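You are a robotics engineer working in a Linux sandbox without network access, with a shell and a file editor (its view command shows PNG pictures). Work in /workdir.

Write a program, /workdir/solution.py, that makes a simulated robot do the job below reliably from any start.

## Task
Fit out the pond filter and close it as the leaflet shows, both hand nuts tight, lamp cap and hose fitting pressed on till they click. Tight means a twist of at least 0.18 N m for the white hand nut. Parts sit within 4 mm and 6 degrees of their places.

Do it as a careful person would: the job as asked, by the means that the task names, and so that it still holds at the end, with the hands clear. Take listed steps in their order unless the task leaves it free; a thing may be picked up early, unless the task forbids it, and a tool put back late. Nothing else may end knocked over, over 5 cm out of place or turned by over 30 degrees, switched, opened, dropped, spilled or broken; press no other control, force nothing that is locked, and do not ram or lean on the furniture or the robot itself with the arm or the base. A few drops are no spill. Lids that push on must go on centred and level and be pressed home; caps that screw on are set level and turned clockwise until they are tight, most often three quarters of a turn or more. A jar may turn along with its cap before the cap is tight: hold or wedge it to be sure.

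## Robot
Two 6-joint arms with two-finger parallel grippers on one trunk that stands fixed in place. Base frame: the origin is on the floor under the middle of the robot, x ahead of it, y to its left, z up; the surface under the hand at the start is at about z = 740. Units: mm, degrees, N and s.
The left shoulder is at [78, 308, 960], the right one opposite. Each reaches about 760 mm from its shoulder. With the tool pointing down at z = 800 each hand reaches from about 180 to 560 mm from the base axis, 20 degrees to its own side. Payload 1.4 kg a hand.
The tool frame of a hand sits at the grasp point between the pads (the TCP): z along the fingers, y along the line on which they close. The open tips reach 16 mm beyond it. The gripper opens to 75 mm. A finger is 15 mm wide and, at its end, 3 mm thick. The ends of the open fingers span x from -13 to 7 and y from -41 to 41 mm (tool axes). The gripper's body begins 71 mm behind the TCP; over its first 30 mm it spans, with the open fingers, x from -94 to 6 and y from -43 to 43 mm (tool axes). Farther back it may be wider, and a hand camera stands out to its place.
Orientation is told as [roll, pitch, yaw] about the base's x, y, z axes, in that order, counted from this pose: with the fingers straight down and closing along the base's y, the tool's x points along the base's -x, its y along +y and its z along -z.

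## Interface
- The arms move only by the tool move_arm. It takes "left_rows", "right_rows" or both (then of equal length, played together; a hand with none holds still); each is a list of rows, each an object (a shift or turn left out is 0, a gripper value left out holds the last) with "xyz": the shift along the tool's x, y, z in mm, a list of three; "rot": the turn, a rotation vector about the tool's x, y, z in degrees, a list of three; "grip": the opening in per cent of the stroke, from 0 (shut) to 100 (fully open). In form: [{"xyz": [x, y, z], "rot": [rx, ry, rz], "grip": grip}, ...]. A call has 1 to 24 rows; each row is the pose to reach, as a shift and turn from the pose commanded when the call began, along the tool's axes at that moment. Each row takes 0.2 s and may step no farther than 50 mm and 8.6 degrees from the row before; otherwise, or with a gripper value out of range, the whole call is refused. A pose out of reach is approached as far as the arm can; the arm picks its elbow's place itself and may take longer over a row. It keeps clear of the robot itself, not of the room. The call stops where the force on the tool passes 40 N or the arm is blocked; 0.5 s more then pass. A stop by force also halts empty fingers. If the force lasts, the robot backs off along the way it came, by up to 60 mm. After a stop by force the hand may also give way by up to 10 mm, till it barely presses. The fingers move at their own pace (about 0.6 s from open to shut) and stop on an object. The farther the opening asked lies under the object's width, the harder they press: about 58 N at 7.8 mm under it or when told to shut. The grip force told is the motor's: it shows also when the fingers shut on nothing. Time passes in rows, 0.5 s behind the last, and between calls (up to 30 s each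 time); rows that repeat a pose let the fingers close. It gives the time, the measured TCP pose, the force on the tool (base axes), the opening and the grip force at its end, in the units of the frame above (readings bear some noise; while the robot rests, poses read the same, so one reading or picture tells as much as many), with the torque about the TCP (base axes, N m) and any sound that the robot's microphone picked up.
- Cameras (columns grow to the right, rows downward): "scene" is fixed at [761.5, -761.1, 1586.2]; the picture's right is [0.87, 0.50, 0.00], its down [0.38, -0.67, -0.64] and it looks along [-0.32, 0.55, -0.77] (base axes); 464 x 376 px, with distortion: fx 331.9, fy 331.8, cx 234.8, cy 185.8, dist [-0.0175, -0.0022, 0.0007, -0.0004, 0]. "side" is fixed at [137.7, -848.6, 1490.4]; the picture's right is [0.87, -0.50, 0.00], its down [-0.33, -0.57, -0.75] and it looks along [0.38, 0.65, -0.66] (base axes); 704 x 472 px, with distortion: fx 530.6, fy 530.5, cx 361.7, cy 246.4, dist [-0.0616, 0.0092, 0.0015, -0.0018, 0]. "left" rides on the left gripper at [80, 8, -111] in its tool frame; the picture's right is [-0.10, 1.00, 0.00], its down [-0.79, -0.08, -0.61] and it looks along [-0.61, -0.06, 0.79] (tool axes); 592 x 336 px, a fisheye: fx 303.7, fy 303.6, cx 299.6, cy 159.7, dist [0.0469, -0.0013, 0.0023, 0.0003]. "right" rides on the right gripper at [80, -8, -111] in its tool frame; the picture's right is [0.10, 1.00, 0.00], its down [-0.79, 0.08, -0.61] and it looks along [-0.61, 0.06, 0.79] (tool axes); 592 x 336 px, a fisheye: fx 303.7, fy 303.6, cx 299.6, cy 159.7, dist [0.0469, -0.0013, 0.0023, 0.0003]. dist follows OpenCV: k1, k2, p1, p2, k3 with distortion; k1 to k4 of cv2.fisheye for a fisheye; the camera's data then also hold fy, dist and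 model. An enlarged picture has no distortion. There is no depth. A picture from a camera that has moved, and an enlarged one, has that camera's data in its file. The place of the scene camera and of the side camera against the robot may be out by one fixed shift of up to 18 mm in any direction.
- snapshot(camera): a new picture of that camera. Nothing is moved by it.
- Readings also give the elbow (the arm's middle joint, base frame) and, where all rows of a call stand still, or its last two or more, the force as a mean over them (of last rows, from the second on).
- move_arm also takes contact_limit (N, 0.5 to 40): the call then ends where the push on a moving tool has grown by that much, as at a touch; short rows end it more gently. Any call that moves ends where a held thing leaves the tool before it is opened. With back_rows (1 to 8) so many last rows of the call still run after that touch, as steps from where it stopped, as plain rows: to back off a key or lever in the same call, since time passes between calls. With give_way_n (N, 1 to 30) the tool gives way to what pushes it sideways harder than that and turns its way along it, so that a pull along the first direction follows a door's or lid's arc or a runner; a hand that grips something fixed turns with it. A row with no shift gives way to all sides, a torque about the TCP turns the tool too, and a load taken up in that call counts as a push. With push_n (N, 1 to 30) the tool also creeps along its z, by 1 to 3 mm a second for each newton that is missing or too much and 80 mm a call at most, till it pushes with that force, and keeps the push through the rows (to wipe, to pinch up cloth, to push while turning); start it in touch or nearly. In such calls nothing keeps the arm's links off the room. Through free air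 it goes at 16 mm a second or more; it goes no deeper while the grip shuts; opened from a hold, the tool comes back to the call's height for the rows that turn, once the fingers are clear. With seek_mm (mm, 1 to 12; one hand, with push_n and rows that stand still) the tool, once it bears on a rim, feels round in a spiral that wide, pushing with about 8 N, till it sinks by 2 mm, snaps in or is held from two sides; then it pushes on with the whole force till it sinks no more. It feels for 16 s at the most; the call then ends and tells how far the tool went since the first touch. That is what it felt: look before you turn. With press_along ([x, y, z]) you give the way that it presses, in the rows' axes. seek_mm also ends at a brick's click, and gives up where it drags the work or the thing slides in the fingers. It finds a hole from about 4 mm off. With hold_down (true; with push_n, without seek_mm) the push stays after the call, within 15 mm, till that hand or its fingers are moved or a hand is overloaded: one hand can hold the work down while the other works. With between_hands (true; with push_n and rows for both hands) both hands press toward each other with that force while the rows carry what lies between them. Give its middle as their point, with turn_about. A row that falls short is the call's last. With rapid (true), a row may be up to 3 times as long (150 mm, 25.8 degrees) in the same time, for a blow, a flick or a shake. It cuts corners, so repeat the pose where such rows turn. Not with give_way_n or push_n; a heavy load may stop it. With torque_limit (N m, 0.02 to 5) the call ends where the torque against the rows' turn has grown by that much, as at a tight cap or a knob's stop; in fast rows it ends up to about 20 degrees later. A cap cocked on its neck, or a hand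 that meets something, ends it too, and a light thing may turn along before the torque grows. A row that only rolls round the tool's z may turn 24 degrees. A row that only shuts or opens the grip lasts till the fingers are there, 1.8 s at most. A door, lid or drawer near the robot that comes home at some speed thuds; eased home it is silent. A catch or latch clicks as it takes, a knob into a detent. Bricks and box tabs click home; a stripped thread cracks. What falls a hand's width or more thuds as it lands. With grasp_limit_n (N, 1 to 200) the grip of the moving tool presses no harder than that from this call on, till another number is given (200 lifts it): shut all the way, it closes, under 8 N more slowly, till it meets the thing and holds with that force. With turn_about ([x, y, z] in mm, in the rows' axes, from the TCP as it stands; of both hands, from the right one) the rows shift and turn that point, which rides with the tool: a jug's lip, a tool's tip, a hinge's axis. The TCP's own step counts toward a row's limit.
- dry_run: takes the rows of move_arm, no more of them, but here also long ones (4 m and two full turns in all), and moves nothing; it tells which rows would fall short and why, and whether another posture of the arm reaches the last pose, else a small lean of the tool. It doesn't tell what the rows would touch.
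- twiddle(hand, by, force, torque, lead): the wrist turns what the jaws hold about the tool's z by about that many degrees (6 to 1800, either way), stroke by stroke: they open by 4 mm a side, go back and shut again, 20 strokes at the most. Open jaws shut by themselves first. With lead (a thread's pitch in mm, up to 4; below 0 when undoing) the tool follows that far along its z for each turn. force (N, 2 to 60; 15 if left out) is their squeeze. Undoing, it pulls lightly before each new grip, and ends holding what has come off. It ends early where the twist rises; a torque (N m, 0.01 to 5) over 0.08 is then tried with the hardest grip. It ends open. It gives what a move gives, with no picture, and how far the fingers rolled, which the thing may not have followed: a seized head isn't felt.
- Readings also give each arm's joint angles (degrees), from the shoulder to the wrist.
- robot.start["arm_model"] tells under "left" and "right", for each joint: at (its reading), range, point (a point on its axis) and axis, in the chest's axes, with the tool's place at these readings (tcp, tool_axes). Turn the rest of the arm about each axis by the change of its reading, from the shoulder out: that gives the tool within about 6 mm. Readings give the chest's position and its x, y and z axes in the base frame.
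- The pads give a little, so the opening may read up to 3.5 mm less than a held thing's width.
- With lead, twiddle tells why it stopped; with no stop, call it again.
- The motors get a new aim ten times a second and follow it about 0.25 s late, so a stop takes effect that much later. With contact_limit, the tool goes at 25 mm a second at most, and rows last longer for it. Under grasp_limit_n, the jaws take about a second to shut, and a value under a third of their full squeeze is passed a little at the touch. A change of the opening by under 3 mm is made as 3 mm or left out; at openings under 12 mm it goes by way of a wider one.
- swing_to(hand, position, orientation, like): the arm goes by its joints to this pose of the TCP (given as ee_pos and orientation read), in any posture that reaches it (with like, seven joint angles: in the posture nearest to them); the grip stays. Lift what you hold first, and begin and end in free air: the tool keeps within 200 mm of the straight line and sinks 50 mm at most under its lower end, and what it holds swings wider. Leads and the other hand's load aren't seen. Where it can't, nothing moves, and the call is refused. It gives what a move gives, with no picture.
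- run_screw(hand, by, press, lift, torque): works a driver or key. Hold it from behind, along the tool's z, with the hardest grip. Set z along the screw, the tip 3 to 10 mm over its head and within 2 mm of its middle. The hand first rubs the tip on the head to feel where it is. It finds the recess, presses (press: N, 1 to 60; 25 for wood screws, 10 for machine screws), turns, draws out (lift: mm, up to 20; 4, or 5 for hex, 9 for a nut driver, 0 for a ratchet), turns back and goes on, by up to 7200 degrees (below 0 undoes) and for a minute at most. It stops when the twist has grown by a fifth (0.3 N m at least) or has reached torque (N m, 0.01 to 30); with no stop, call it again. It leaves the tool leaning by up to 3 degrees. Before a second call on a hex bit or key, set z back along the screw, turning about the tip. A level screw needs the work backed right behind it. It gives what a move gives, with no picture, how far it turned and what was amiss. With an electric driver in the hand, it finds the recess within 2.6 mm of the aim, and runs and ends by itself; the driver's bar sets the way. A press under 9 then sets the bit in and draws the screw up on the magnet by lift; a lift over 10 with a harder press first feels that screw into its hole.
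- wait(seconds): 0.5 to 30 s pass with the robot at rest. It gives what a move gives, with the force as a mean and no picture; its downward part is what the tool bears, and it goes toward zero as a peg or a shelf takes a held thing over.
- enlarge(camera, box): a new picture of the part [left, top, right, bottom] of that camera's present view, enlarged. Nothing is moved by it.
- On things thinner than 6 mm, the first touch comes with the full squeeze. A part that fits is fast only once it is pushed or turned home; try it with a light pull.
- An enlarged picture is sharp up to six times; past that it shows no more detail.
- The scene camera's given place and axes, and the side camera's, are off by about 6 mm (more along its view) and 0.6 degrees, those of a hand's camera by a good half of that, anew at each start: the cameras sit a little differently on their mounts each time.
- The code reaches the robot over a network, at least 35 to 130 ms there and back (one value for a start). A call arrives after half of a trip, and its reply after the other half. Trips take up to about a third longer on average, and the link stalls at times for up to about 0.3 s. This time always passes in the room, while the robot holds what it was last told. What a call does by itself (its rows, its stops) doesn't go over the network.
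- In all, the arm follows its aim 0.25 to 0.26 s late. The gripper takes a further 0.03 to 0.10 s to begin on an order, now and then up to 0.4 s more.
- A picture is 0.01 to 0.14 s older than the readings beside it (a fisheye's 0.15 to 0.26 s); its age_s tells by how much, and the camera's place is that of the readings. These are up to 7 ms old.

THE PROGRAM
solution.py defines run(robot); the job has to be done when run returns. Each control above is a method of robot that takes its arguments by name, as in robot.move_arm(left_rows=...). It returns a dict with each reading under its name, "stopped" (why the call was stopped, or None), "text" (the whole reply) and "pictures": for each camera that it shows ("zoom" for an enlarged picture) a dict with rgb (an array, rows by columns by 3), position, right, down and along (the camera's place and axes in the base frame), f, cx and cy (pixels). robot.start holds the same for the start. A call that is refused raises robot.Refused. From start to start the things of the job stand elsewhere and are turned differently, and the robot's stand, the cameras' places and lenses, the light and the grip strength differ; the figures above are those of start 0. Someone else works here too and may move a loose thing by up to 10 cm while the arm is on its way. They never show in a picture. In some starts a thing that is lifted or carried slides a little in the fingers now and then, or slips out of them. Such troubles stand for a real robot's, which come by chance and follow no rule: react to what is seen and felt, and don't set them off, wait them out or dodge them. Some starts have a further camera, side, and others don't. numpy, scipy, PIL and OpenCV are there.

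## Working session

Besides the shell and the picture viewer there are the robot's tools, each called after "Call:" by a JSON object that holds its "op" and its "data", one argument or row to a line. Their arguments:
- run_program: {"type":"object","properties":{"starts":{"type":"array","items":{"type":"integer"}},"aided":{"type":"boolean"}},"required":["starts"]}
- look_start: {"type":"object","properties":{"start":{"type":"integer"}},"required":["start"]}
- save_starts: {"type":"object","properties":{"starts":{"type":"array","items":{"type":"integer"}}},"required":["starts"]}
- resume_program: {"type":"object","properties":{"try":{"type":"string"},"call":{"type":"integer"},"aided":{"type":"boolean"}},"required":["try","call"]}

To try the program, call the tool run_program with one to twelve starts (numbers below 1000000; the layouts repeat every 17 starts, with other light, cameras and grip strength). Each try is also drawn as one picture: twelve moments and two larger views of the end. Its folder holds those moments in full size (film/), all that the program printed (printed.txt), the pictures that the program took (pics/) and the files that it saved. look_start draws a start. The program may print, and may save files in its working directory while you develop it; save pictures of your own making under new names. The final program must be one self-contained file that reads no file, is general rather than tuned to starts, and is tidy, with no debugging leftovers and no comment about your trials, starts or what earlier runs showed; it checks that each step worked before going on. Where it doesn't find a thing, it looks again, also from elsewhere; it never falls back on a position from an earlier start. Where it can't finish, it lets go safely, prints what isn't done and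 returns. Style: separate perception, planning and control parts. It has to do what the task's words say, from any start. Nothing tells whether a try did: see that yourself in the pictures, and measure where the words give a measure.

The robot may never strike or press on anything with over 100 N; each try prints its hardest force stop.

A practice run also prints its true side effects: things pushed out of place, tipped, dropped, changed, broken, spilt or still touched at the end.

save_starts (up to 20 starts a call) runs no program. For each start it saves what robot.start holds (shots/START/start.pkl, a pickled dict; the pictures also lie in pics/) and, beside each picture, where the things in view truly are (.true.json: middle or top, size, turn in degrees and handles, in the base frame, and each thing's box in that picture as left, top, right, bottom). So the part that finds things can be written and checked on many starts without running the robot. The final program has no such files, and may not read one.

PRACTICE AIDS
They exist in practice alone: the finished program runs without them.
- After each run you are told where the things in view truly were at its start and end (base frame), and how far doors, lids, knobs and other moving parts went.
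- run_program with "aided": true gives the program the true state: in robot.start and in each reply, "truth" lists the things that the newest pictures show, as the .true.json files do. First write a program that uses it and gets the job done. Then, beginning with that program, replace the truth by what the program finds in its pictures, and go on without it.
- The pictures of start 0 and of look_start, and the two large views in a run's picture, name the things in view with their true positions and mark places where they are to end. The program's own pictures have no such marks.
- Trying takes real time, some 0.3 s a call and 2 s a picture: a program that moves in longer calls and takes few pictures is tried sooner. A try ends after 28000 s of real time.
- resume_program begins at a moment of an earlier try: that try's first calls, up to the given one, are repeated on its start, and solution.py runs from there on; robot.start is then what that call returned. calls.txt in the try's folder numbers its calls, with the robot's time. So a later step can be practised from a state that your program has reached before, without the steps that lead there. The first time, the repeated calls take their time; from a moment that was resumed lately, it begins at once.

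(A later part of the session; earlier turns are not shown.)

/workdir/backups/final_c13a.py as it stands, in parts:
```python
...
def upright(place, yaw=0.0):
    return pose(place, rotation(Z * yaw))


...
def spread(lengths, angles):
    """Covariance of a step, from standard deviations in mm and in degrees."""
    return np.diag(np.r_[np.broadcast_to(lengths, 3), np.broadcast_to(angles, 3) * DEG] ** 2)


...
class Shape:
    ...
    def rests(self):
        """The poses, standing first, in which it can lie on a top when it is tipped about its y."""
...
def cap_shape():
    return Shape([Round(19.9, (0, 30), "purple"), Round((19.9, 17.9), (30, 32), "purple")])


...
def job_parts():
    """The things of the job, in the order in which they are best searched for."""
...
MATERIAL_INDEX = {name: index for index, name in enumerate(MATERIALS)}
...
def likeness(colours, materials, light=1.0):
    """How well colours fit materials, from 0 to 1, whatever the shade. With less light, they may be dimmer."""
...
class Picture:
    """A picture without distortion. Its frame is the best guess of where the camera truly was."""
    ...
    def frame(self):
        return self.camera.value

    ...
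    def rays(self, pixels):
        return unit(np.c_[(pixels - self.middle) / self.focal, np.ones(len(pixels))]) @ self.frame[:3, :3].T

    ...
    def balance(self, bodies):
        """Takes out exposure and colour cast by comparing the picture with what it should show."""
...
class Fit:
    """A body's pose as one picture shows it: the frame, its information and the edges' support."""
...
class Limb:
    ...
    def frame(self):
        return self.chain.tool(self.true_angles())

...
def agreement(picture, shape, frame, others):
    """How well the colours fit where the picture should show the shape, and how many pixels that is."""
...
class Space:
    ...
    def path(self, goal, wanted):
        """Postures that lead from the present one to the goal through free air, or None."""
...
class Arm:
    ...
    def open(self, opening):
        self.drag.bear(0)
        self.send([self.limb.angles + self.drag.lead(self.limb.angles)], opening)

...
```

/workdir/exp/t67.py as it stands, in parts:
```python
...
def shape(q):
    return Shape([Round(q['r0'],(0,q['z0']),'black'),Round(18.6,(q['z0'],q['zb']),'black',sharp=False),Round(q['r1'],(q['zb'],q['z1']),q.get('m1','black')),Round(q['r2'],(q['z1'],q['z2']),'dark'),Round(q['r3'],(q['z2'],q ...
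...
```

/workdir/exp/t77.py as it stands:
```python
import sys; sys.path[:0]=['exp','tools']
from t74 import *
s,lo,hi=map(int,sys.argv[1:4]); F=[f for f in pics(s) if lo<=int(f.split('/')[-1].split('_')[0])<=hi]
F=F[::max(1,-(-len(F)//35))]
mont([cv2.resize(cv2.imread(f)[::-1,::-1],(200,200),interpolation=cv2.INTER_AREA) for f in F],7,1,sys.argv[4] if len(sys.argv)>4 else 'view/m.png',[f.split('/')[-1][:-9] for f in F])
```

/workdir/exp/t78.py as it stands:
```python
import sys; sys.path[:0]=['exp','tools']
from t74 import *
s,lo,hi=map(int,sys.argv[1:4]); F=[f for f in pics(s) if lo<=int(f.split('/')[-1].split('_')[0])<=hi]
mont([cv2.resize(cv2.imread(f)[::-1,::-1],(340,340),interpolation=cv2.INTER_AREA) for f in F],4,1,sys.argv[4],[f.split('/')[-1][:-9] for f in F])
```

View /workdir/view/m.png

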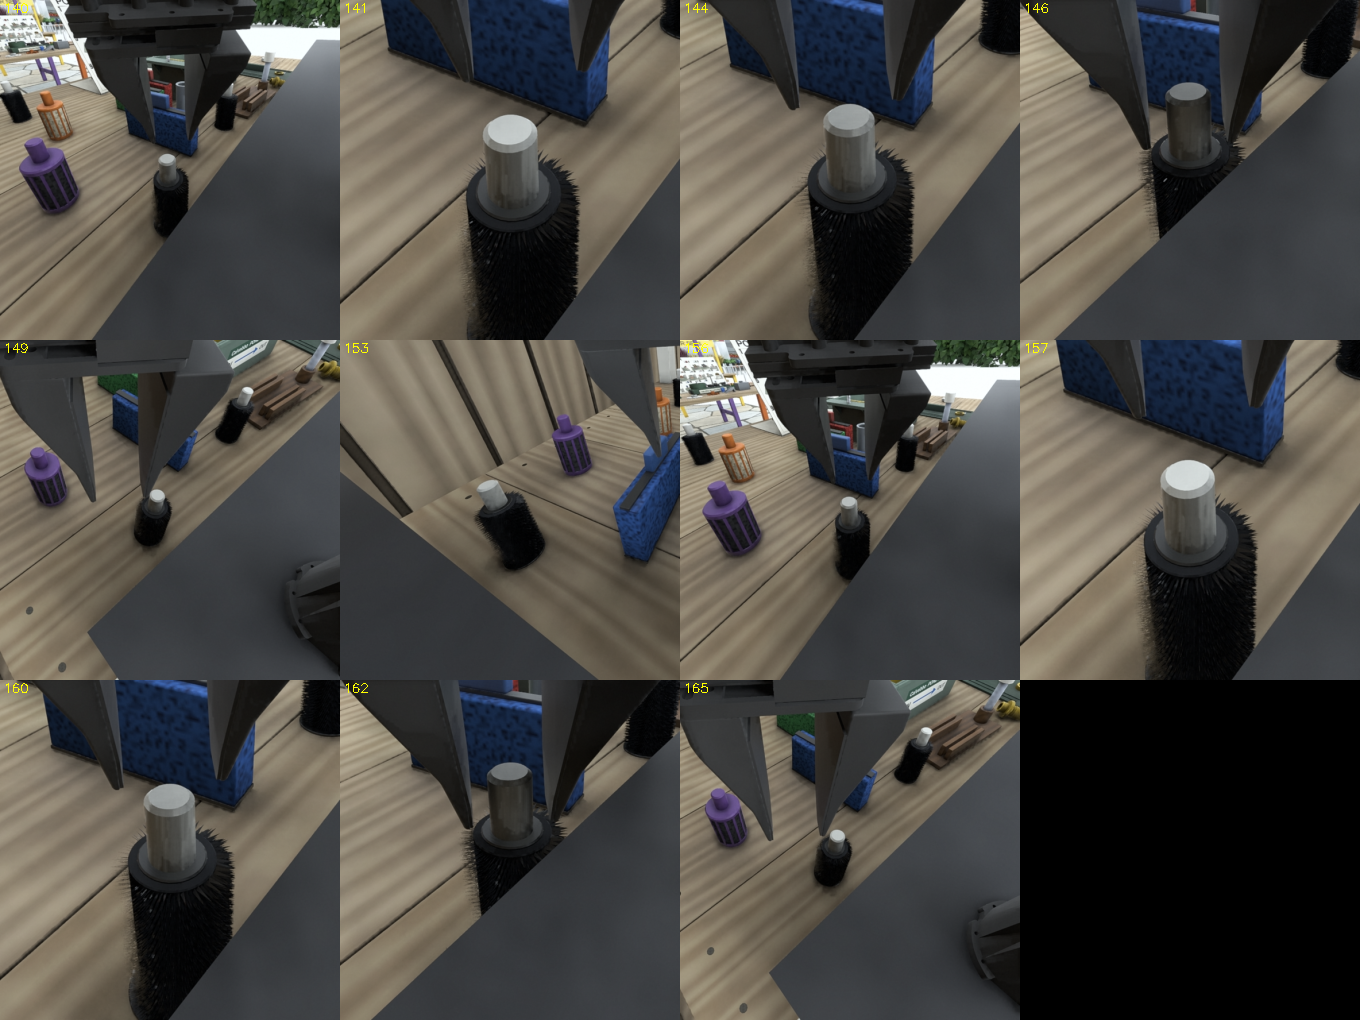

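View /workdir/view/m2.png

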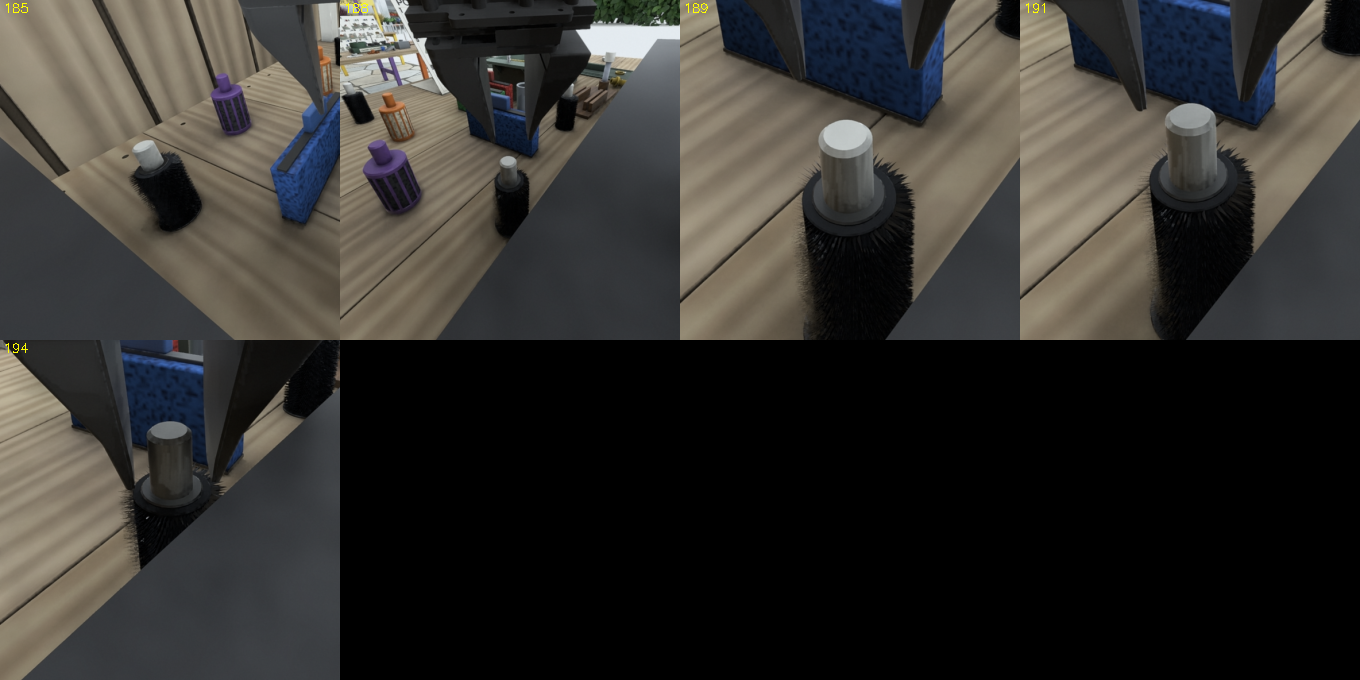

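```bash
cd /workdir; python3 exp/t77.py 113 1150 1264 view/m.png; python3 exp/t77.py 117 1100 1222 view/m2.png; python3 exp/t77.py 121 1400 1610 view/m3.png; cat src/k_screwing.py
```

```text
# ======================================================================================
# Control: turning a nut
# ======================================================================================


class Screwing(Transfer):
    """One hand turns a nut that sits on its stud, stroke by stroke, until it is tight."""

    PITCH, STIFF, TIGHT = 1.25, 0.35, 450.0

    def __init__(self, rig, thing, leg, reach):
        super().__init__(rig, thing, leg)
        self.reach, self.stance = reach, inverse(self.station.frame) @ leg.tool
        self.grip = inverse(thing.frame) @ self.tool(0)
        self.twin, self.gripped_at = np.eye(4), 0.0

    def tool(self, yaw, sink=0.0):
        """The pose in which the hand holds the nut, turned clockwise by yaw from the middle of its swing."""
        return self.station.frame @ upright((0, 0, self.height - sink), -yaw) @ self.stance

    @property
    def yaw(self):
        return -yaw_of(inverse(self.station.frame) @ self.limb.frame @ inverse(self.stance))

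    def swing(self, end, speed, sink=0.0, **options):
        yaws = np.linspace(self.yaw, end, int(abs(end - self.yaw) / (5 * DEG)) + 2)[1:]
        tools = np.array([self.tool(yaw, sink) for yaw in yaws])
        self.arm.follow(self.limb.within_limits(self.posture(tools)), speed, free=False, **options)

    def grip_at(self, yaw):
        """Opens the fingers, swings to yaw and takes the nut anew."""
        self.arm.open(self.opening)
        self.arm.wake()
        self.swing(yaw, 1.0)
        picture = self.shoot(self.limb)
        self.measure_holder(picture, True)
        usual, unusual = spread((0.1, 0.1, 0.2), (0.1, 0.1, 3)), spread((0.5, 0.5, 2), (1, 1, 12))
        if not self.world.track(picture, self.thing, usual, unusual):
            self.find_again()
        self.centre_on(self.tool(yaw), 4 * DEG)
        self.close(HARDEST_GRIP)
        self.gripped_at = self.yaw

    def count_turn(self):
        turn = self.yaw - self.gripped_at
        self.thing.unknown.value = self.thing.unknown.value @ upright(-Z * self.PITCH * turn / (2 * np.pi), -turn)
        self.gripped_at += turn
        note("turned", turn / DEG, self.height)

    def stroke(self, end):
        """Turns the nut, and tells whether it became stiff on the way."""
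        try:
            self.swing(end, 0.6, 1.5, torque_limit=self.STIFF)
        except Trouble as trouble:
            if "torque" not in str(trouble):
                raise
            return True
        finally:
            self.count_turn()
        return False

    def run(self):
        self.approach(24, self.posture(np.array([self.tool(share * self.reach) for share in (-1, -0.5, 0.5, 1)])))
        turned = 0.0
        while turned < 10 * 2 * np.pi:
            reach = self.reach if self.height > 4.2 else min(self.reach, 30 * DEG)
            turned += 2 * reach
            self.grip_at(-reach)
            if not self.stroke(reach):
                continue
            self.grip_at(-8 * DEG)
            tight = self.arm.twist(self.station.frame[:3, 3], self.TIGHT, 26 * DEG)
            self.count_turn()
            if tight and self.height < 6:
                self.let_go()
                return self.check()
            if tight:
                self.stroke(-self.reach)
        raise Trouble(f"the {self.thing.name} does not get tight")
```

View /workdir/view/m.png

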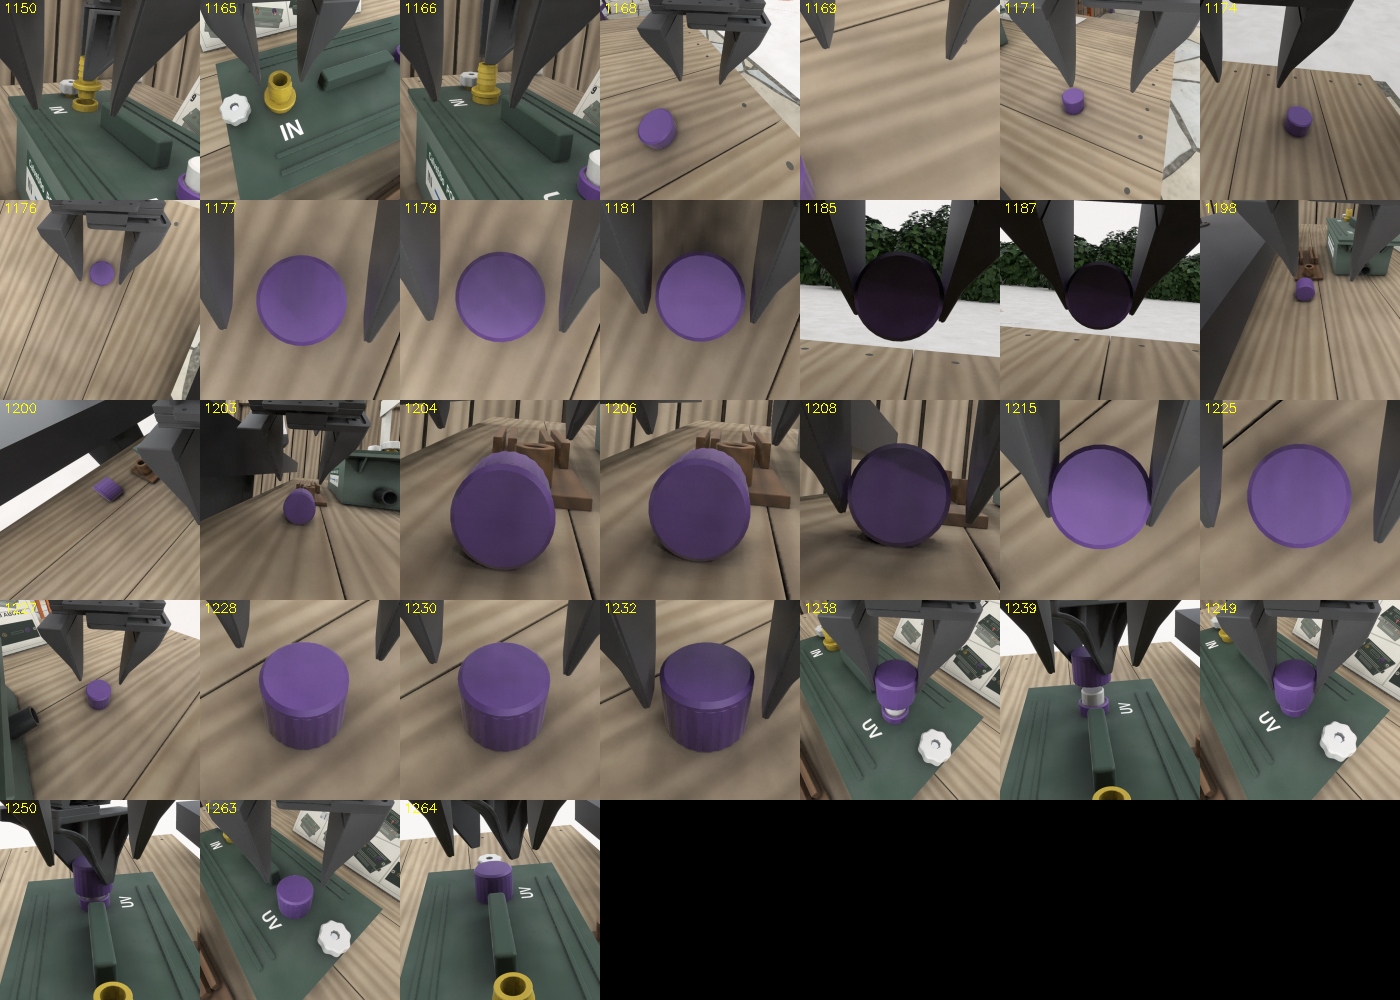

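View /workdir/view/m2.png

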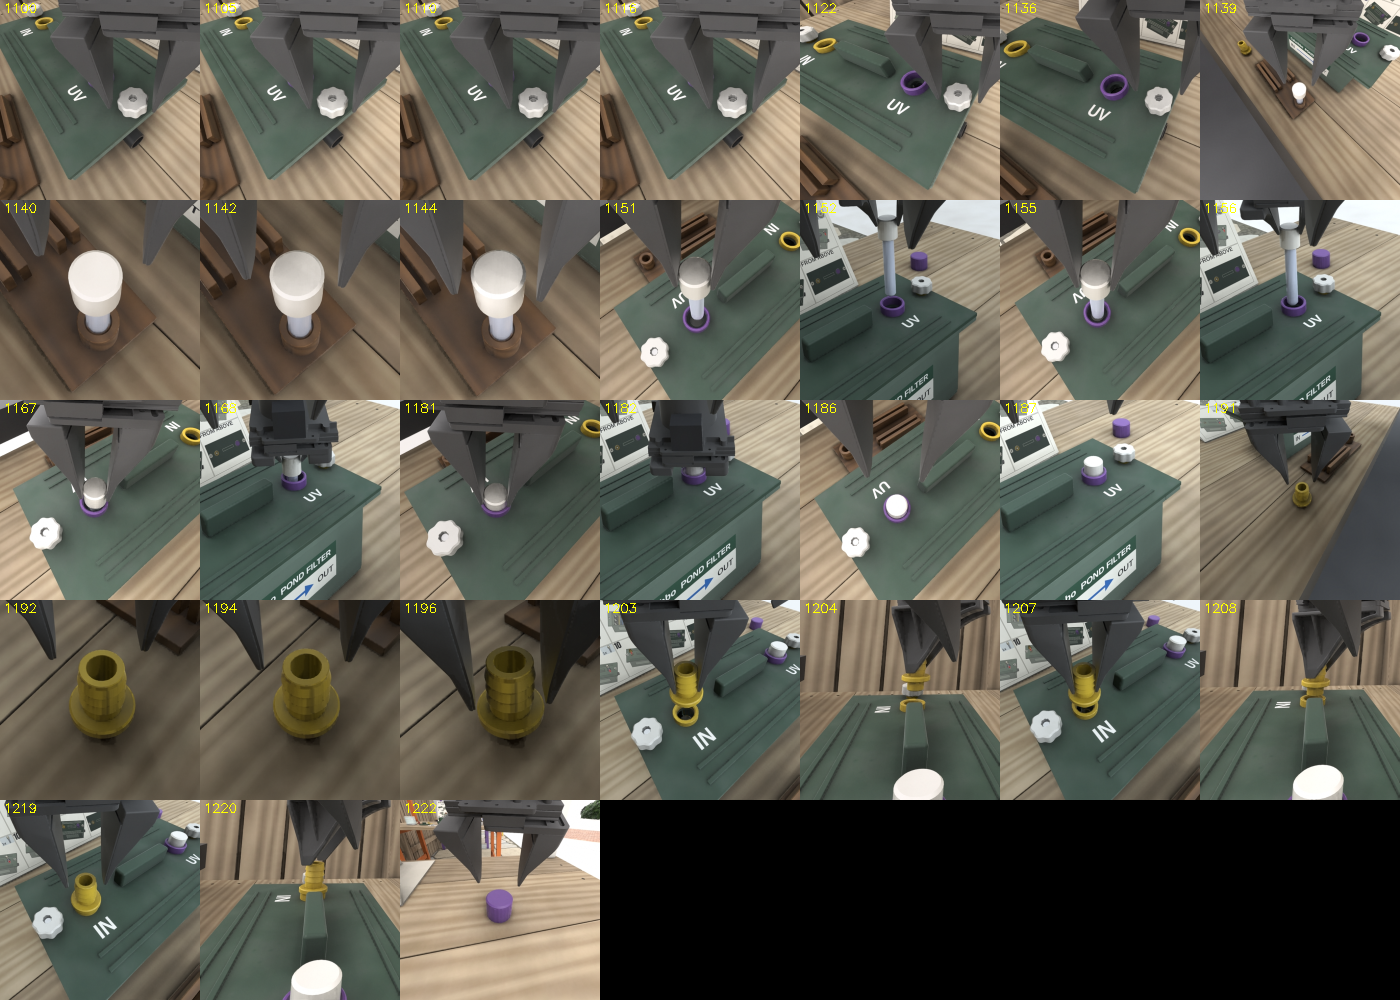

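View /workdir/view/m3.png

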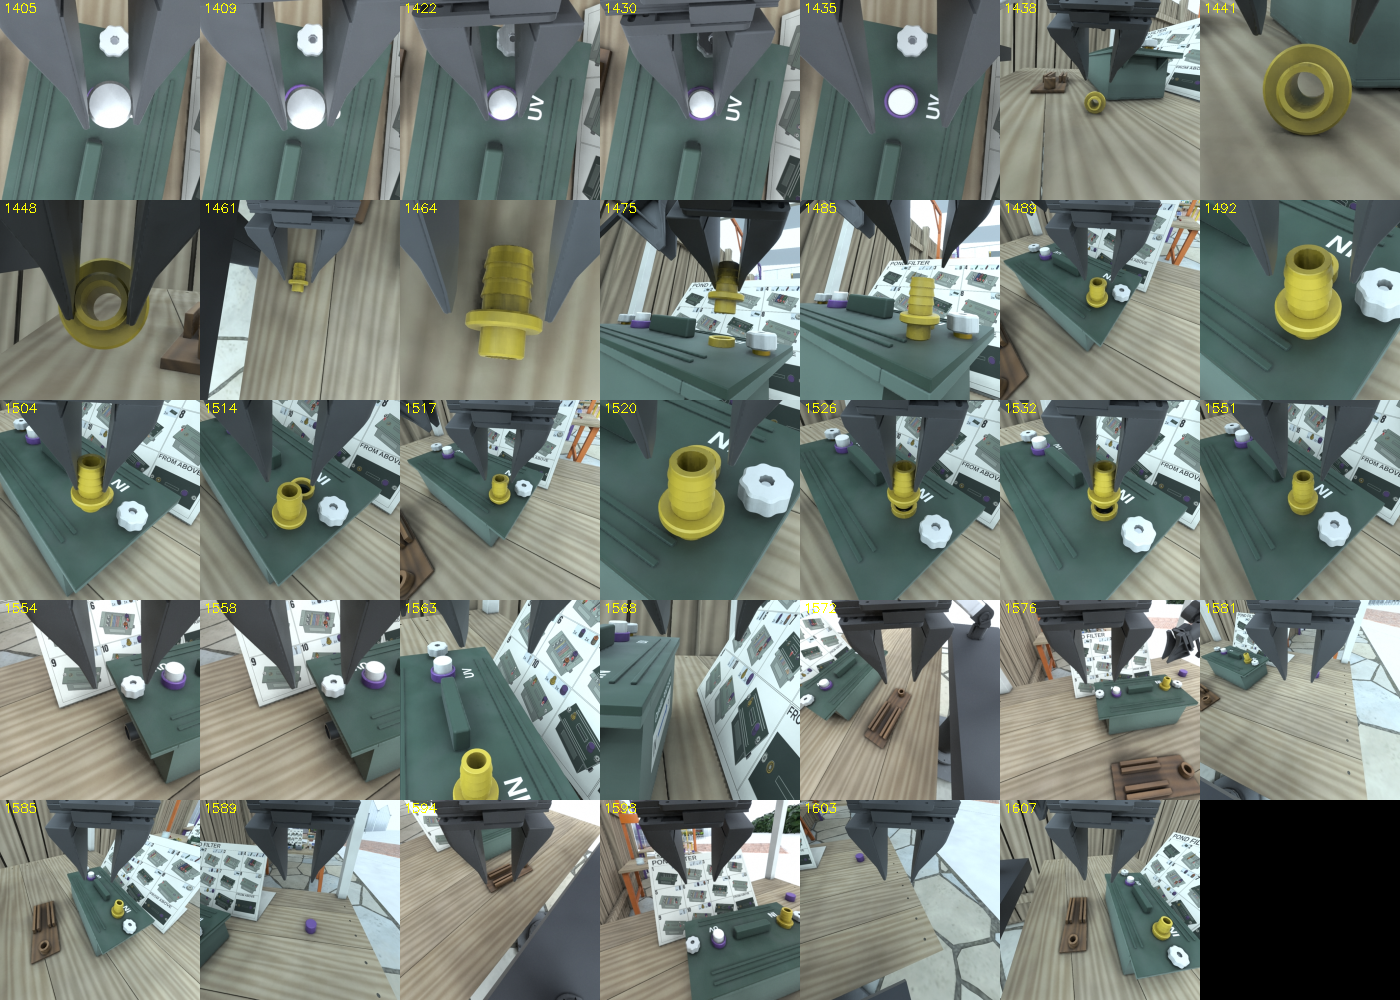

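```bash
cd /workdir; sed -n 60,247p src/g_search.py; grep -n "def cap_shape" -A14 src/c_things.py; grep -n "class Part" -A75 src/c_things.py
```

```text
    rows = []
    for material in set(materials) - {ANY}:
        own = np.flatnonzero(materials == material)
        own = own[:int(60 * (len(own) / (materials != ANY).sum()) ** 0.5)]
        if len(own) > 3:
            nearest = np.linalg.norm(points[air[:1500], None] - points[own], axis=2).argmin(0)
            rows += [(points[own], material, 1.0), (points[air[nearest]], material, -0.7)]
    total = sum(len(some) for some, _, weight in rows if weight > 0)
    return [(some, material, weight / total) for some, material, weight in rows]


class Sight:
    """A coarse copy of a picture, with what the map expects in it and where a grid's points fall."""

    COUNT = 197

    def __init__(self, picture, points, bodies):
        self.picture, self.pixels = picture, picture.grid(self.COUNT)
        self.colours = cv2.resize(picture.rgb, (self.COUNT,) * 2, interpolation=cv2.INTER_AREA).reshape(-1, 3)
        self.depth, self.novelty = np.full(len(self.pixels), np.inf), np.full(len(self.pixels), 0.5)
        local = apply(inverse(picture.frame), points).astype(np.float32)
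        pixels = picture.pixels(local)
        cells = np.clip(pixels / picture.size * self.COUNT, 0, self.COUNT - 1).astype(np.int32)
        self.index = cells[:, 1] * self.COUNT + cells[:, 0]
        self.distance = np.where(picture.shows(pixels) & (local[:, 2] > 30), np.linalg.norm(local, axis=1), 1e9)
        self.expect(bodies)

    def expect(self, bodies):
        depth, material, _, _ = self.picture.cast(bodies, self.pixels)
        nearer = depth < self.depth
        self.depth[nearer] = depth[nearer]
        self.novelty[nearer] = np.where(material[nearer] == ANY, 0.5,
                                        1 - 0.8 * likeness(self.colours[nearer], material[nearer]))
        self.weight = ((self.distance < np.minimum(self.depth[self.index] + 4, 1e4)) * 400 / self.distance).astype("f4")

    def evidence(self, material):
        return (likeness(self.colours, material) * self.novelty).astype("f4")[self.index] * self.weight


class Search:
    """Looks in some pictures for things that rest on the table, between two of its corners."""

    def __init__(self, world, pictures, low=(90, -760), high=(900, 760), floor=TABLE_Z):
        self.world, self.pictures = world, pictures
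        self.origin = np.r_[low, floor]
        self.counts = np.r_[np.subtract(high, low) / CELL[:2] + 1, LEVELS].astype(int)
        points = self.origin + (np.indices(self.counts).reshape(3, -1).T + (0, 0, 0.5)) * CELL
        self.sights = [Sight(picture, points, world.bodies(picture)) for picture in pictures]

    def volume(self, material):
        total = sum(sight.evidence(material) for sight in self.sights)
        return ((total + 0.03) / (sum(sight.weight for sight in self.sights) + 0.3)).reshape(self.counts)

    def proposals(self, part, shape, rest_numbers, count=4):
        """The likeliest poses, the best first."""
        margin = int(2 * shape.radius / CELL[0]) + 5
        volumes, found = {}, []
        for number in rest_numbers:
            rest = shape.rests[number]
            yaws = part.distinct_yaws(rest)
            scores = np.zeros((len(yaws), *self.counts[:2]), "f4")
            for points, material, weight in template(shape, number):
                if material not in volumes:
                    volumes[material] = np.pad(self.volume(material).transpose(2, 0, 1),
                                               ((0, 0), (margin, margin), (margin, margin)))
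                for score, turn in zip(scores, turns(Z, yaws)):
                    for i, j, k in np.floor(points @ turn.T / CELL + (margin + 0.5, margin + 0.5, 0)).astype(int):
                        score += weight * volumes[material][k, i:i + self.counts[0], j:j + self.counts[1]]
            for _ in range(count):
                which, i, j = np.unravel_index(scores.argmax(), scores.shape)
                found.append((scores[which, i, j], upright(self.origin + CELL * (i, j, 0), yaws[which]) @ rest))
                alike = abs(wrapped(yaws - yaws[which])) < 50 * DEG
                scores[alike, max(i - 4, 0):i + 5, max(j - 4, 0):j + 5] = -1
        found.sort(key=lambda entry: -entry[0])
        return [frame for score, frame in found if score > max(0.06, 0.6 * found[0][0])][:2 * count]

    def best(self, thing, rest_numbers=(0,)):
        """The merit and the pose of the proposal that fits best."""
        shape = self.world.whole(thing)
        judged = [(judge(self.world, self.pictures, thing, frame), frame)
                  for frame in self.proposals(thing.part, shape, rest_numbers)]
        note("merits", thing.name, [round(float(entry[0]), 2) for entry in judged])
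        return max(judged, key=lambda entry: entry[0], default=(0, None))

    def enter(self, thing, frame):
        shape = self.world.whole(thing)
        self.world.put(thing, frame, resting(frame, 7 + shape.radius / 25, 8 * thing.part.has_heading(frame)))
        self.world.observe_in(self.pictures, thing, shape)
        for sight in self.sights:
            sight.expect([(shape, thing.frame)])

    def find(self, thing, rest_numbers=(0,), least=0.5):
        """Puts a thing that isn't on the map where it fits best, if it fits well enough anywhere."""
        merit, frame = self.best(thing, rest_numbers)
        if merit > least:
            self.enter(thing, frame)
        return merit > least

    def find_table(self):
        """Finds the table by its far and its right edge, where the wood ends. Tells whether its edges agree."""
        wood = sum(likeness(sight.colours, MATERIAL_INDEX["wood"])[sight.index] * sight.weight
                   for sight in self.sights).reshape(self.counts)[..., 0]
        seen = sum(sight.weight for sight in self.sights).reshape(self.counts)[..., 0]
        table, step = self.world.things["table"], np.r_[[1.0] * 6, [-1.0] * 6]
        edges = []
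        for axis, sign in ((0, -1), (1, 1)):
            profile = wood.sum(1 - axis) / (seen.sum(1 - axis) + 1)
            rise = sign * np.convolve(profile, step, "valid")
            half = slice(len(rise) * 2 // 3, None) if sign < 0 else slice(0, len(rise) // 4)
            edges.append(self.origin[axis] + CELL[axis] * (np.arange(len(rise))[half][rise[half].argmax()] + 5.5))
        frame = upright((edges[0] - TABLE_SIZE[0] / 2, edges[1] + TABLE_SIZE[1] / 2, TABLE_Z))
        self.world.put(table, frame, spread((10, 10, 0.1), (0.02, 0.02, 1.5)))
        fits = self.world.observe_in(self.pictures, table)
        return bool(fits) and np.median([fit.support for fit in fits]) > 0.5


def turn_if_reversed(world, pictures, thing):
    """Turns a thing end for end on the map if the pictures bear that out better."""
    merits = np.zeros(2)
    for picture in pictures:
        others = world.bodies(picture, thing)
        for k, frame in enumerate((thing.frame, thing.frame @ upright((0, 0, 0), np.pi))):
            colours, area = agreement(picture, thing.shape, frame, others)
            if area > 1000:
                merits[k] += colours * Fit(picture, thing.shape, frame, spread(1, 0.3), others).support * area ** 0.5
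    if merits[1] > merits[0]:
        world.filter.assign(thing.unknown, thing.unknown.estimate() @ Estimate(upright((0, 0, 0), np.pi)))


def find_tank(world, pictures):
    """Looks for the tank in single pictures, as the arms may not be calibrated yet, and tries it in all."""
    tank, found = world.things["tank"], []
    greens = [likeness(picture.rgb[::8, ::8], MATERIAL_INDEX["tank"]).mean() for picture in pictures]
    for k in np.argsort(greens)[::-1][:5]:
        search = Search(world, [pictures[k]])
        merit, frame = search.best(tank)
        if merit > 0.55:
            found.append((min(merit, judge(world, pictures, tank, frame, 5) + 0.1), search, frame))
        if found and found[-1][0] > 0.85:
            break
    merit, search, frame = max(found, key=lambda entry: entry[0], default=(0, None, None))
    if merit > 0.62:
        search.enter(tank, frame)
        for limb in sorted(world.limbs.values(), key=lambda limb: limb is not search.pictures[0].limb):
            world.observe_in([picture for picture in pictures if picture.limb is limb], tank, world.whole(tank))
        turn_if_reversed(world, pictures, tank)
    return tank.known


def review(world, pictures, lost, middle, stations=()):
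    """Finds a lost thing near a place or at one of the stations, and whatever else has been moved there."""
    lost.placed = False
    if not pictures:
        return False
    moved = [thing for thing in world.things.values()
             if thing.known and not thing.holder and thing.name != "table"
             and max(world.areas(pictures, thing)) > 12 * thing.shape.radius + 200
             and judge(world, pictures, thing, thing.frame) < 0.42]
    for thing in moved:
        thing.placed = False
    search = Search(world, pictures, middle[:2] - 260, middle[:2] + 260)
    for thing in moved:
        if not search.find(thing, thing.part.rest_numbers, 0.55):
            thing.placed = True
    options = [(judge(world, pictures, lost, station.frame) + 0.05, station.holder, station.frame)
               for station in stations]
    merit, frame = search.best(lost, lost.part.rest_numbers)
    merit, holder, frame = max(options + [(merit, None, frame)], key=lambda option: option[0])
    note("review", [thing.name for thing in moved], [round(float(option[0]), 2) for option in options], merit, None if frame is None else frame[:3, 2:].T.ravel())
    if merit > 0.52:
        search.enter(lost, frame)
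        world.hand_over(lost, holder, spread(0.3, 0.3))
    if world.things["tank"] in moved + [lost] and world.things["tank"].placed:
        turn_if_reversed(world, pictures, world.things["tank"])
    return lost.placed


def chart(world, pictures, thorough=False):
    """Looks in the pictures for all that isn't on the map yet; if thorough, also for what has fallen over."""
    things = world.things
    if not (pictures and (things["tank"].known or find_tank(world, pictures))):
        return
    search = Search(world, pictures, high=(980, 760))
    for thing in things.values():
        if not thing.placed and thing is not things["table"]:
            search.find(thing, thing.part.rest_numbers if thorough or thing.name == "hose fitting" else (0,))
    if not things["table"].known:
        things["table"].placed = search.find_table() or thorough
80:def cap_shape():
81-    return Shape([Round(19.9, (0, 30), "purple"), Round((19.9, 17.9), (30, 32), "purple")])
82-
83-
84-def fitting_shape():
85-    barbs = [Round((11.7, 10.4), zs, "yellow") for zs in ((26.2, 33.2), (33.2, 40.2), (40.2, 48))]
86-    body = [Round(10, (0, 12), "yellow"), Round(17, (12, 18), "yellow"), Round(10.6, (18, 26.2), "yellow")]
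87-    return Shape(body + barbs, [mouth(7.2, 0), mouth(7, 48)])
88-
89-
90-def rack_shape():
91-    rails = [Box((x + 2.7 * side, x + 10 * side), both(49.8), (7.7, 29.7), "rack")
92-             for x in both(22) for side in (-1, 1)]
93-    return Shape([Box(both(36), (-128, 72), (0, 7.7), "rack"), Round(12.8, (7.7, 33.4), "rack", at(0, -110))] + rails)
94-
117:class Part:
118-    """A kind of thing. Its symmetry is the number of turns about its z that leave it the same (0: any).
119-
120-    Pinches are holds that are only good enough to get it out of a cramped place.
121-    """
122-
123-    def __init__(self, shape, symmetry=1, holds=(), squeeze=40, weight=0.4, yaws=None, pinches=(), stands=True):
124-        self.shape, self.symmetry, self.squeeze, self.weight, self.yaws = shape, symmetry, squeeze, weight, yaws
125-        self.holds, self.pinches, self.stands = holds, pinches, stands
126-        self.twins = self.twins_among(24)
127-
128-    def twins_among(self, count):
129-        """The turns that leave it the same; so many of them if it is round."""
130-        return np.array([upright((0, 0, 0), yaw) for yaw in np.arange(0, 360, 360 / (self.symmetry or count)) * DEG])
131-
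132-    @property
133-    def rest_numbers(self):
134-        """Which of its shape's rests it may be found in."""
135-        return range(len(self.shape.rests) if self.holds else 1)
136-
137-    def has_heading(self, frame):
138-        return self.symmetry > 0 or abs(frame[2, 2]) < 0.9
139-
140-    def distinct_yaws(self, rest, step=10):
141-        if self.yaws is not None or not self.has_heading(rest):
142-            return np.zeros(1) if self.yaws is None else self.yaws
143-        return np.arange(0, 360 / (self.symmetry if abs(rest[2, 2]) > 0.9 else 1), step) * DEG
144-
145-
146-def on_axis(*rows):
147-    return [Hold(pose(Z * z), *rest) for z, *rest in rows]
148-
149-
150-def job_parts():
151-    """The things of the job, in the order in which they are best searched for."""
152-    across = 90 * DEG
153-    tab = [Hold(upright((0, 0, 85), across), 10, 0), Hold(pose((0, 0, 85)), 40, 1.5)]
154-    edge = [Hold(upright((0, y, 78), across), 4, abs(y) / 25) for y in (-30, 0, 30)]
155-    handle = [Hold(upright((x, 0, 19), yaw), 15, abs(x) / 12) for x in (-18, 0, 18) for yaw in (0, np.pi)]
156-    cage = on_axis((82, 16, 0), (52, 42, 1.5))
157-    ends = [Hold(pose((0, 0, 24), rotation(X * across)), 48, 2, 4.5)]
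158-    pinches = on_axis((15, 34, 1, 7), (10, 34, 2, 7), (20, 34, 2.5, 7), (30, 23, 1.5, 7), (2, 20, 2.5, 7))
159-    fitting = Part(fitting_shape(), 0, on_axis((33, 23, 0), (39, 23, 0, 4.5), (15, 34, 1), (4, 20, 1)) + ends,
160-                   pinches=pinches)
161-    brush = Part(brush_shape(), 0, on_axis((83, 15, 0)))
162-    nut = Part(nut_shape(), 8, [Hold(upright((0, 0, z), yaw * DEG), 30, cost + yaw / 30)
163-                                for z, cost in ((15.5, 0), (18, 0.7)) for yaw in (0, 22.5)])
164-    return {"table": Part(table_shape()), "tank": Part(tank_shape()), "lid": Part(lid_shape(), 1, handle, 58, 2.2),
165-            "leaflet": Part(leaflet_shape(), yaws=np.arange(-25, 26, 5) * DEG),
166-            **{colour + " pad": Part(pad_shape(colour), 2, tab) for colour in ("blue", "red", "green")},
167-            **{colour + " cartridge": Part(cartridge_shape(colour), 0, cage) for colour in ("orange", "purple")},
168-            "rack": Part(rack_shape()),
169-            "yellow divider": Part(divider_shape("yellow", (6, 42)), 2, edge, stands=False),
170-            "white divider": Part(divider_shape("white", (44, 80)), 2, edge, stands=False),
171-            "lamp": Part(lamp_shape(), 0, on_axis((104.5, 24, 0))),
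172-            "brush 1": brush, "brush 2": brush, "brush 3": brush,
173-            "standpipe": Part(standpipe_shape(), 0, on_axis((78, 30, 0), (55, 30, 1), (33, 30, 1), (10, 30, 1))),
174-            "lamp cap": Part(cap_shape(), 0, on_axis((20, 40, 0), (13, 40, 0.5))),
175-            "hose fitting": fitting, "nut 1": nut, "nut 2": nut}
176-
177-
178-IN_RACK = {"yellow divider": (-22, 0, 7.7), "white divider": (22, 0, 7.7), "lamp": (0, -110, 7.7)}
```

```bash
cd /workdir; python3 exp/t78.py 113 1168 1210 view/m.png
```

```text
(no output)
```

View /workdir/view/m.png

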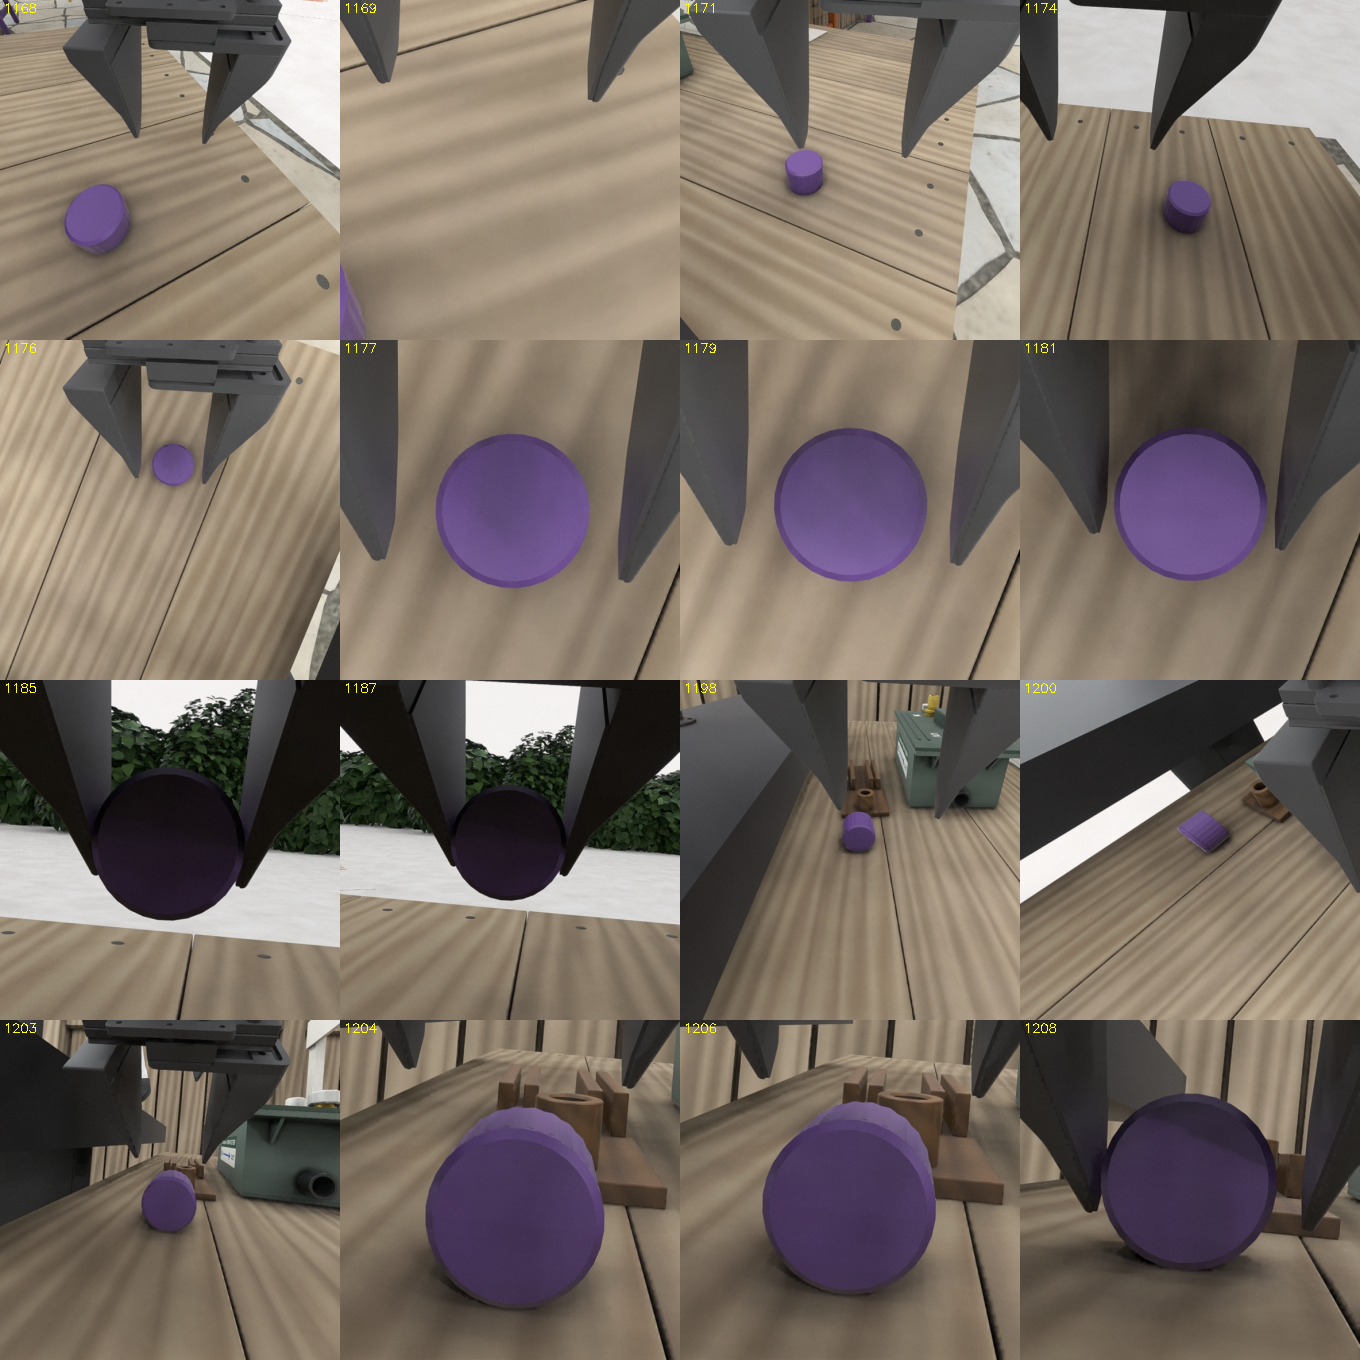

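```bash
cd /workdir; cat > exp/t88.py <<'E'
import sys,json,cv2,numpy as np,glob
sys.path[:0]=['.','exp','tools']
import importlib.util
s=importlib.util.spec_from_file_location('S','backups/final_c13a.py');S=importlib.util.module_from_spec(s);s.loader.exec_module(S)
sh=S.cap_shape(); print([np.round(r[2,:3],2) for r in sh.rests])
for n,p in S.job_parts().items(): print(n,[round(float(r[2,2]),1) for r in p.shape.rests][:len(p.rest_numbers)])
def load(f):
    j=json.load(open(f[:-4]+'.json')); j['rgb']=cv2.imread(f)[:,:,::-1].copy(); return S.Picture(j)
table=[(S.BARE_TABLE,np.eye(4))]
for st,lo,hi in((113,1168,1177),(117,1222,1222),(121,1585,1700),(110,1212,1225),(112,1170,1180),(114,1109,1120),(115,1150,1185),(124,1080,1100)):
  for f in sorted(glob.glob(f'runs/045_start{st}/pics/*_zoom.png'),key=lambda f:int(f.split('/')[-1].split('_')[0])):
    n=int(f.split('/')[-1].split('_')[0])
    if not lo<=n<=hi: continue
    p=load(f); p.balance(table)
    m=(S.likeness(p.rgb,S.MATERIAL_INDEX['purple'])>.5).astype(np.uint8)
    k,lab,stt,c=cv2.connectedComponentsWithStats(m)
    if k<2: continue
    b=1+stt[1:,4].argmax(); 
    r=p.rays(c[b:b+1])[0]; o=p.frame[:3,3]
    if r[2]>-.2: continue
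    P=o+r*(S.TABLE_Z+18-o[2])/r[2]; d=np.linalg.norm(P-o)
    exp=np.pi*(21*p.focal/d)**2
    if not .5<stt[b,4]/exp<1.8 or d<150: continue
    out=[]
    for rest in (sh.rests[0],sh.rests[-1]):
        fr=S.upright((P[0],P[1],S.TABLE_Z))@rest
        fit=S.Fit(p,sh,fr,S.spread(6,2.5),table); out.append(fit.support*S.agreement(p,sh,fit.frame,table)[0])
    print(st,n,round(d),np.round(out,2),round(out[1]-out[0],2))
E
python3 exp/t88.py
```

```text
[array([0., 0., 1.]), array([-1.,  0.,  0.]), array([ 0.,  0., -1.])]
table [1.0]
tank [1.0]
lid [1.0, -1.0]
leaflet [1.0]
blue pad [1.0, 0.0]
red pad [1.0, 0.0]
green pad [1.0, 0.0]
orange cartridge [1.0, 0.0, -1.0]
purple cartridge [1.0, 0.0, -1.0]
rack [1.0]
yellow divider [1.0, 0.0]
white divider [1.0, 0.0]
lamp [1.0, 0.1, -1.0]
brush 1 [1.0, -0.0]
brush 2 [1.0, -0.0]
brush 3 [1.0, -0.0]
standpipe [1.0, 0.0, -1.0]
lamp cap [1.0, 0.0, -1.0]
hose fitting [1.0, -0.2, -1.0]
nut 1 [1.0, 0.0, -1.0]
nut 2 [1.0, 0.0, -1.0]
113 1171 330 [0.94 0.95] 0.01
113 1174 288 [0.9  0.93] 0.03
113 1176 184 [0.98 0.98] -0.0
113 1177 185 [1. 1.] 0.0
117 1222 164 [0.92 0.91] -0.01
121 1589 460 [0.93 0.94] 0.0
121 1592 1147 [0.18 0.21] 0.03
121 1596 462 [0.11 0.16] 0.05
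121 1598 400 [0.07 0.1 ] 0.04
121 1603 626 [0.89 0.92] 0.03
121 1607 620 [0.08 0.12] 0.04
121 1611 491 [0.93 0.94] 0.01
121 1614 174 [0.93 0.89] -0.03
121 1615 170 [0.81 0.51] -0.3
121 1633 191 [0.12 0.14] 0.02
121 1646 183 [0.21 0.25] 0.04
121 1658 408 [0.43 0.41] -0.02
121 1661 379 [0.31 0.32] 0.01
121 1665 189 [0.42 0.46] 0.04
121 1666 189 [0.21 0.24] 0.03
121 1668 177 [0.2  0.24] 0.04
121 1692 194 [0.77 0.69] -0.09
121 1693 194 [0.72 0.58] -0.14
121 1695 180 [0.73 0.58] -0.15
121 1697 155 [0.7 0.6] -0.1
110 1214 194 [0.84 0.82] -0.02
110 1215 194 [0.75 0.71] -0.04
110 1217 178 [0.76 0.72] -0.04
112 1173 183 [0.94 0.93] -0.01
112 1174 183 [0.89 0.92] 0.03
112 1176 169 [0.92 0.92] 0.01
114 1110 165 [0.98 0.97] -0.02
114 1111 166 [0.87 0.85] -0.02
114 1113 155 [0.85 0.83] -0.02
115 1157 518 [0.14 0.17] 0.03
115 1161 529 [0.11 0.17] 0.05
115 1176 517 [0.14 0.16] 0.02
115 1180 185 [0.94 0.94] 0.0
115 1181 185 [0.87 0.86] -0.01
115 1183 170 [0.9  0.89] -0.01
124 1091 466 [0.09 0.12] 0.03
124 1095 186 [0.92 0.92] 0.0
124 1096 187 [0.86 0.84] -0.03
124 1098 174 [0.86 0.84] -0.02
```

```bash
cd /workdir; python3 exp/t77.py 121 1611 1726 view/m.png; python3 exp/t77.py 121 1290 1404 view/m2.png
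```

```text
(no output)
```

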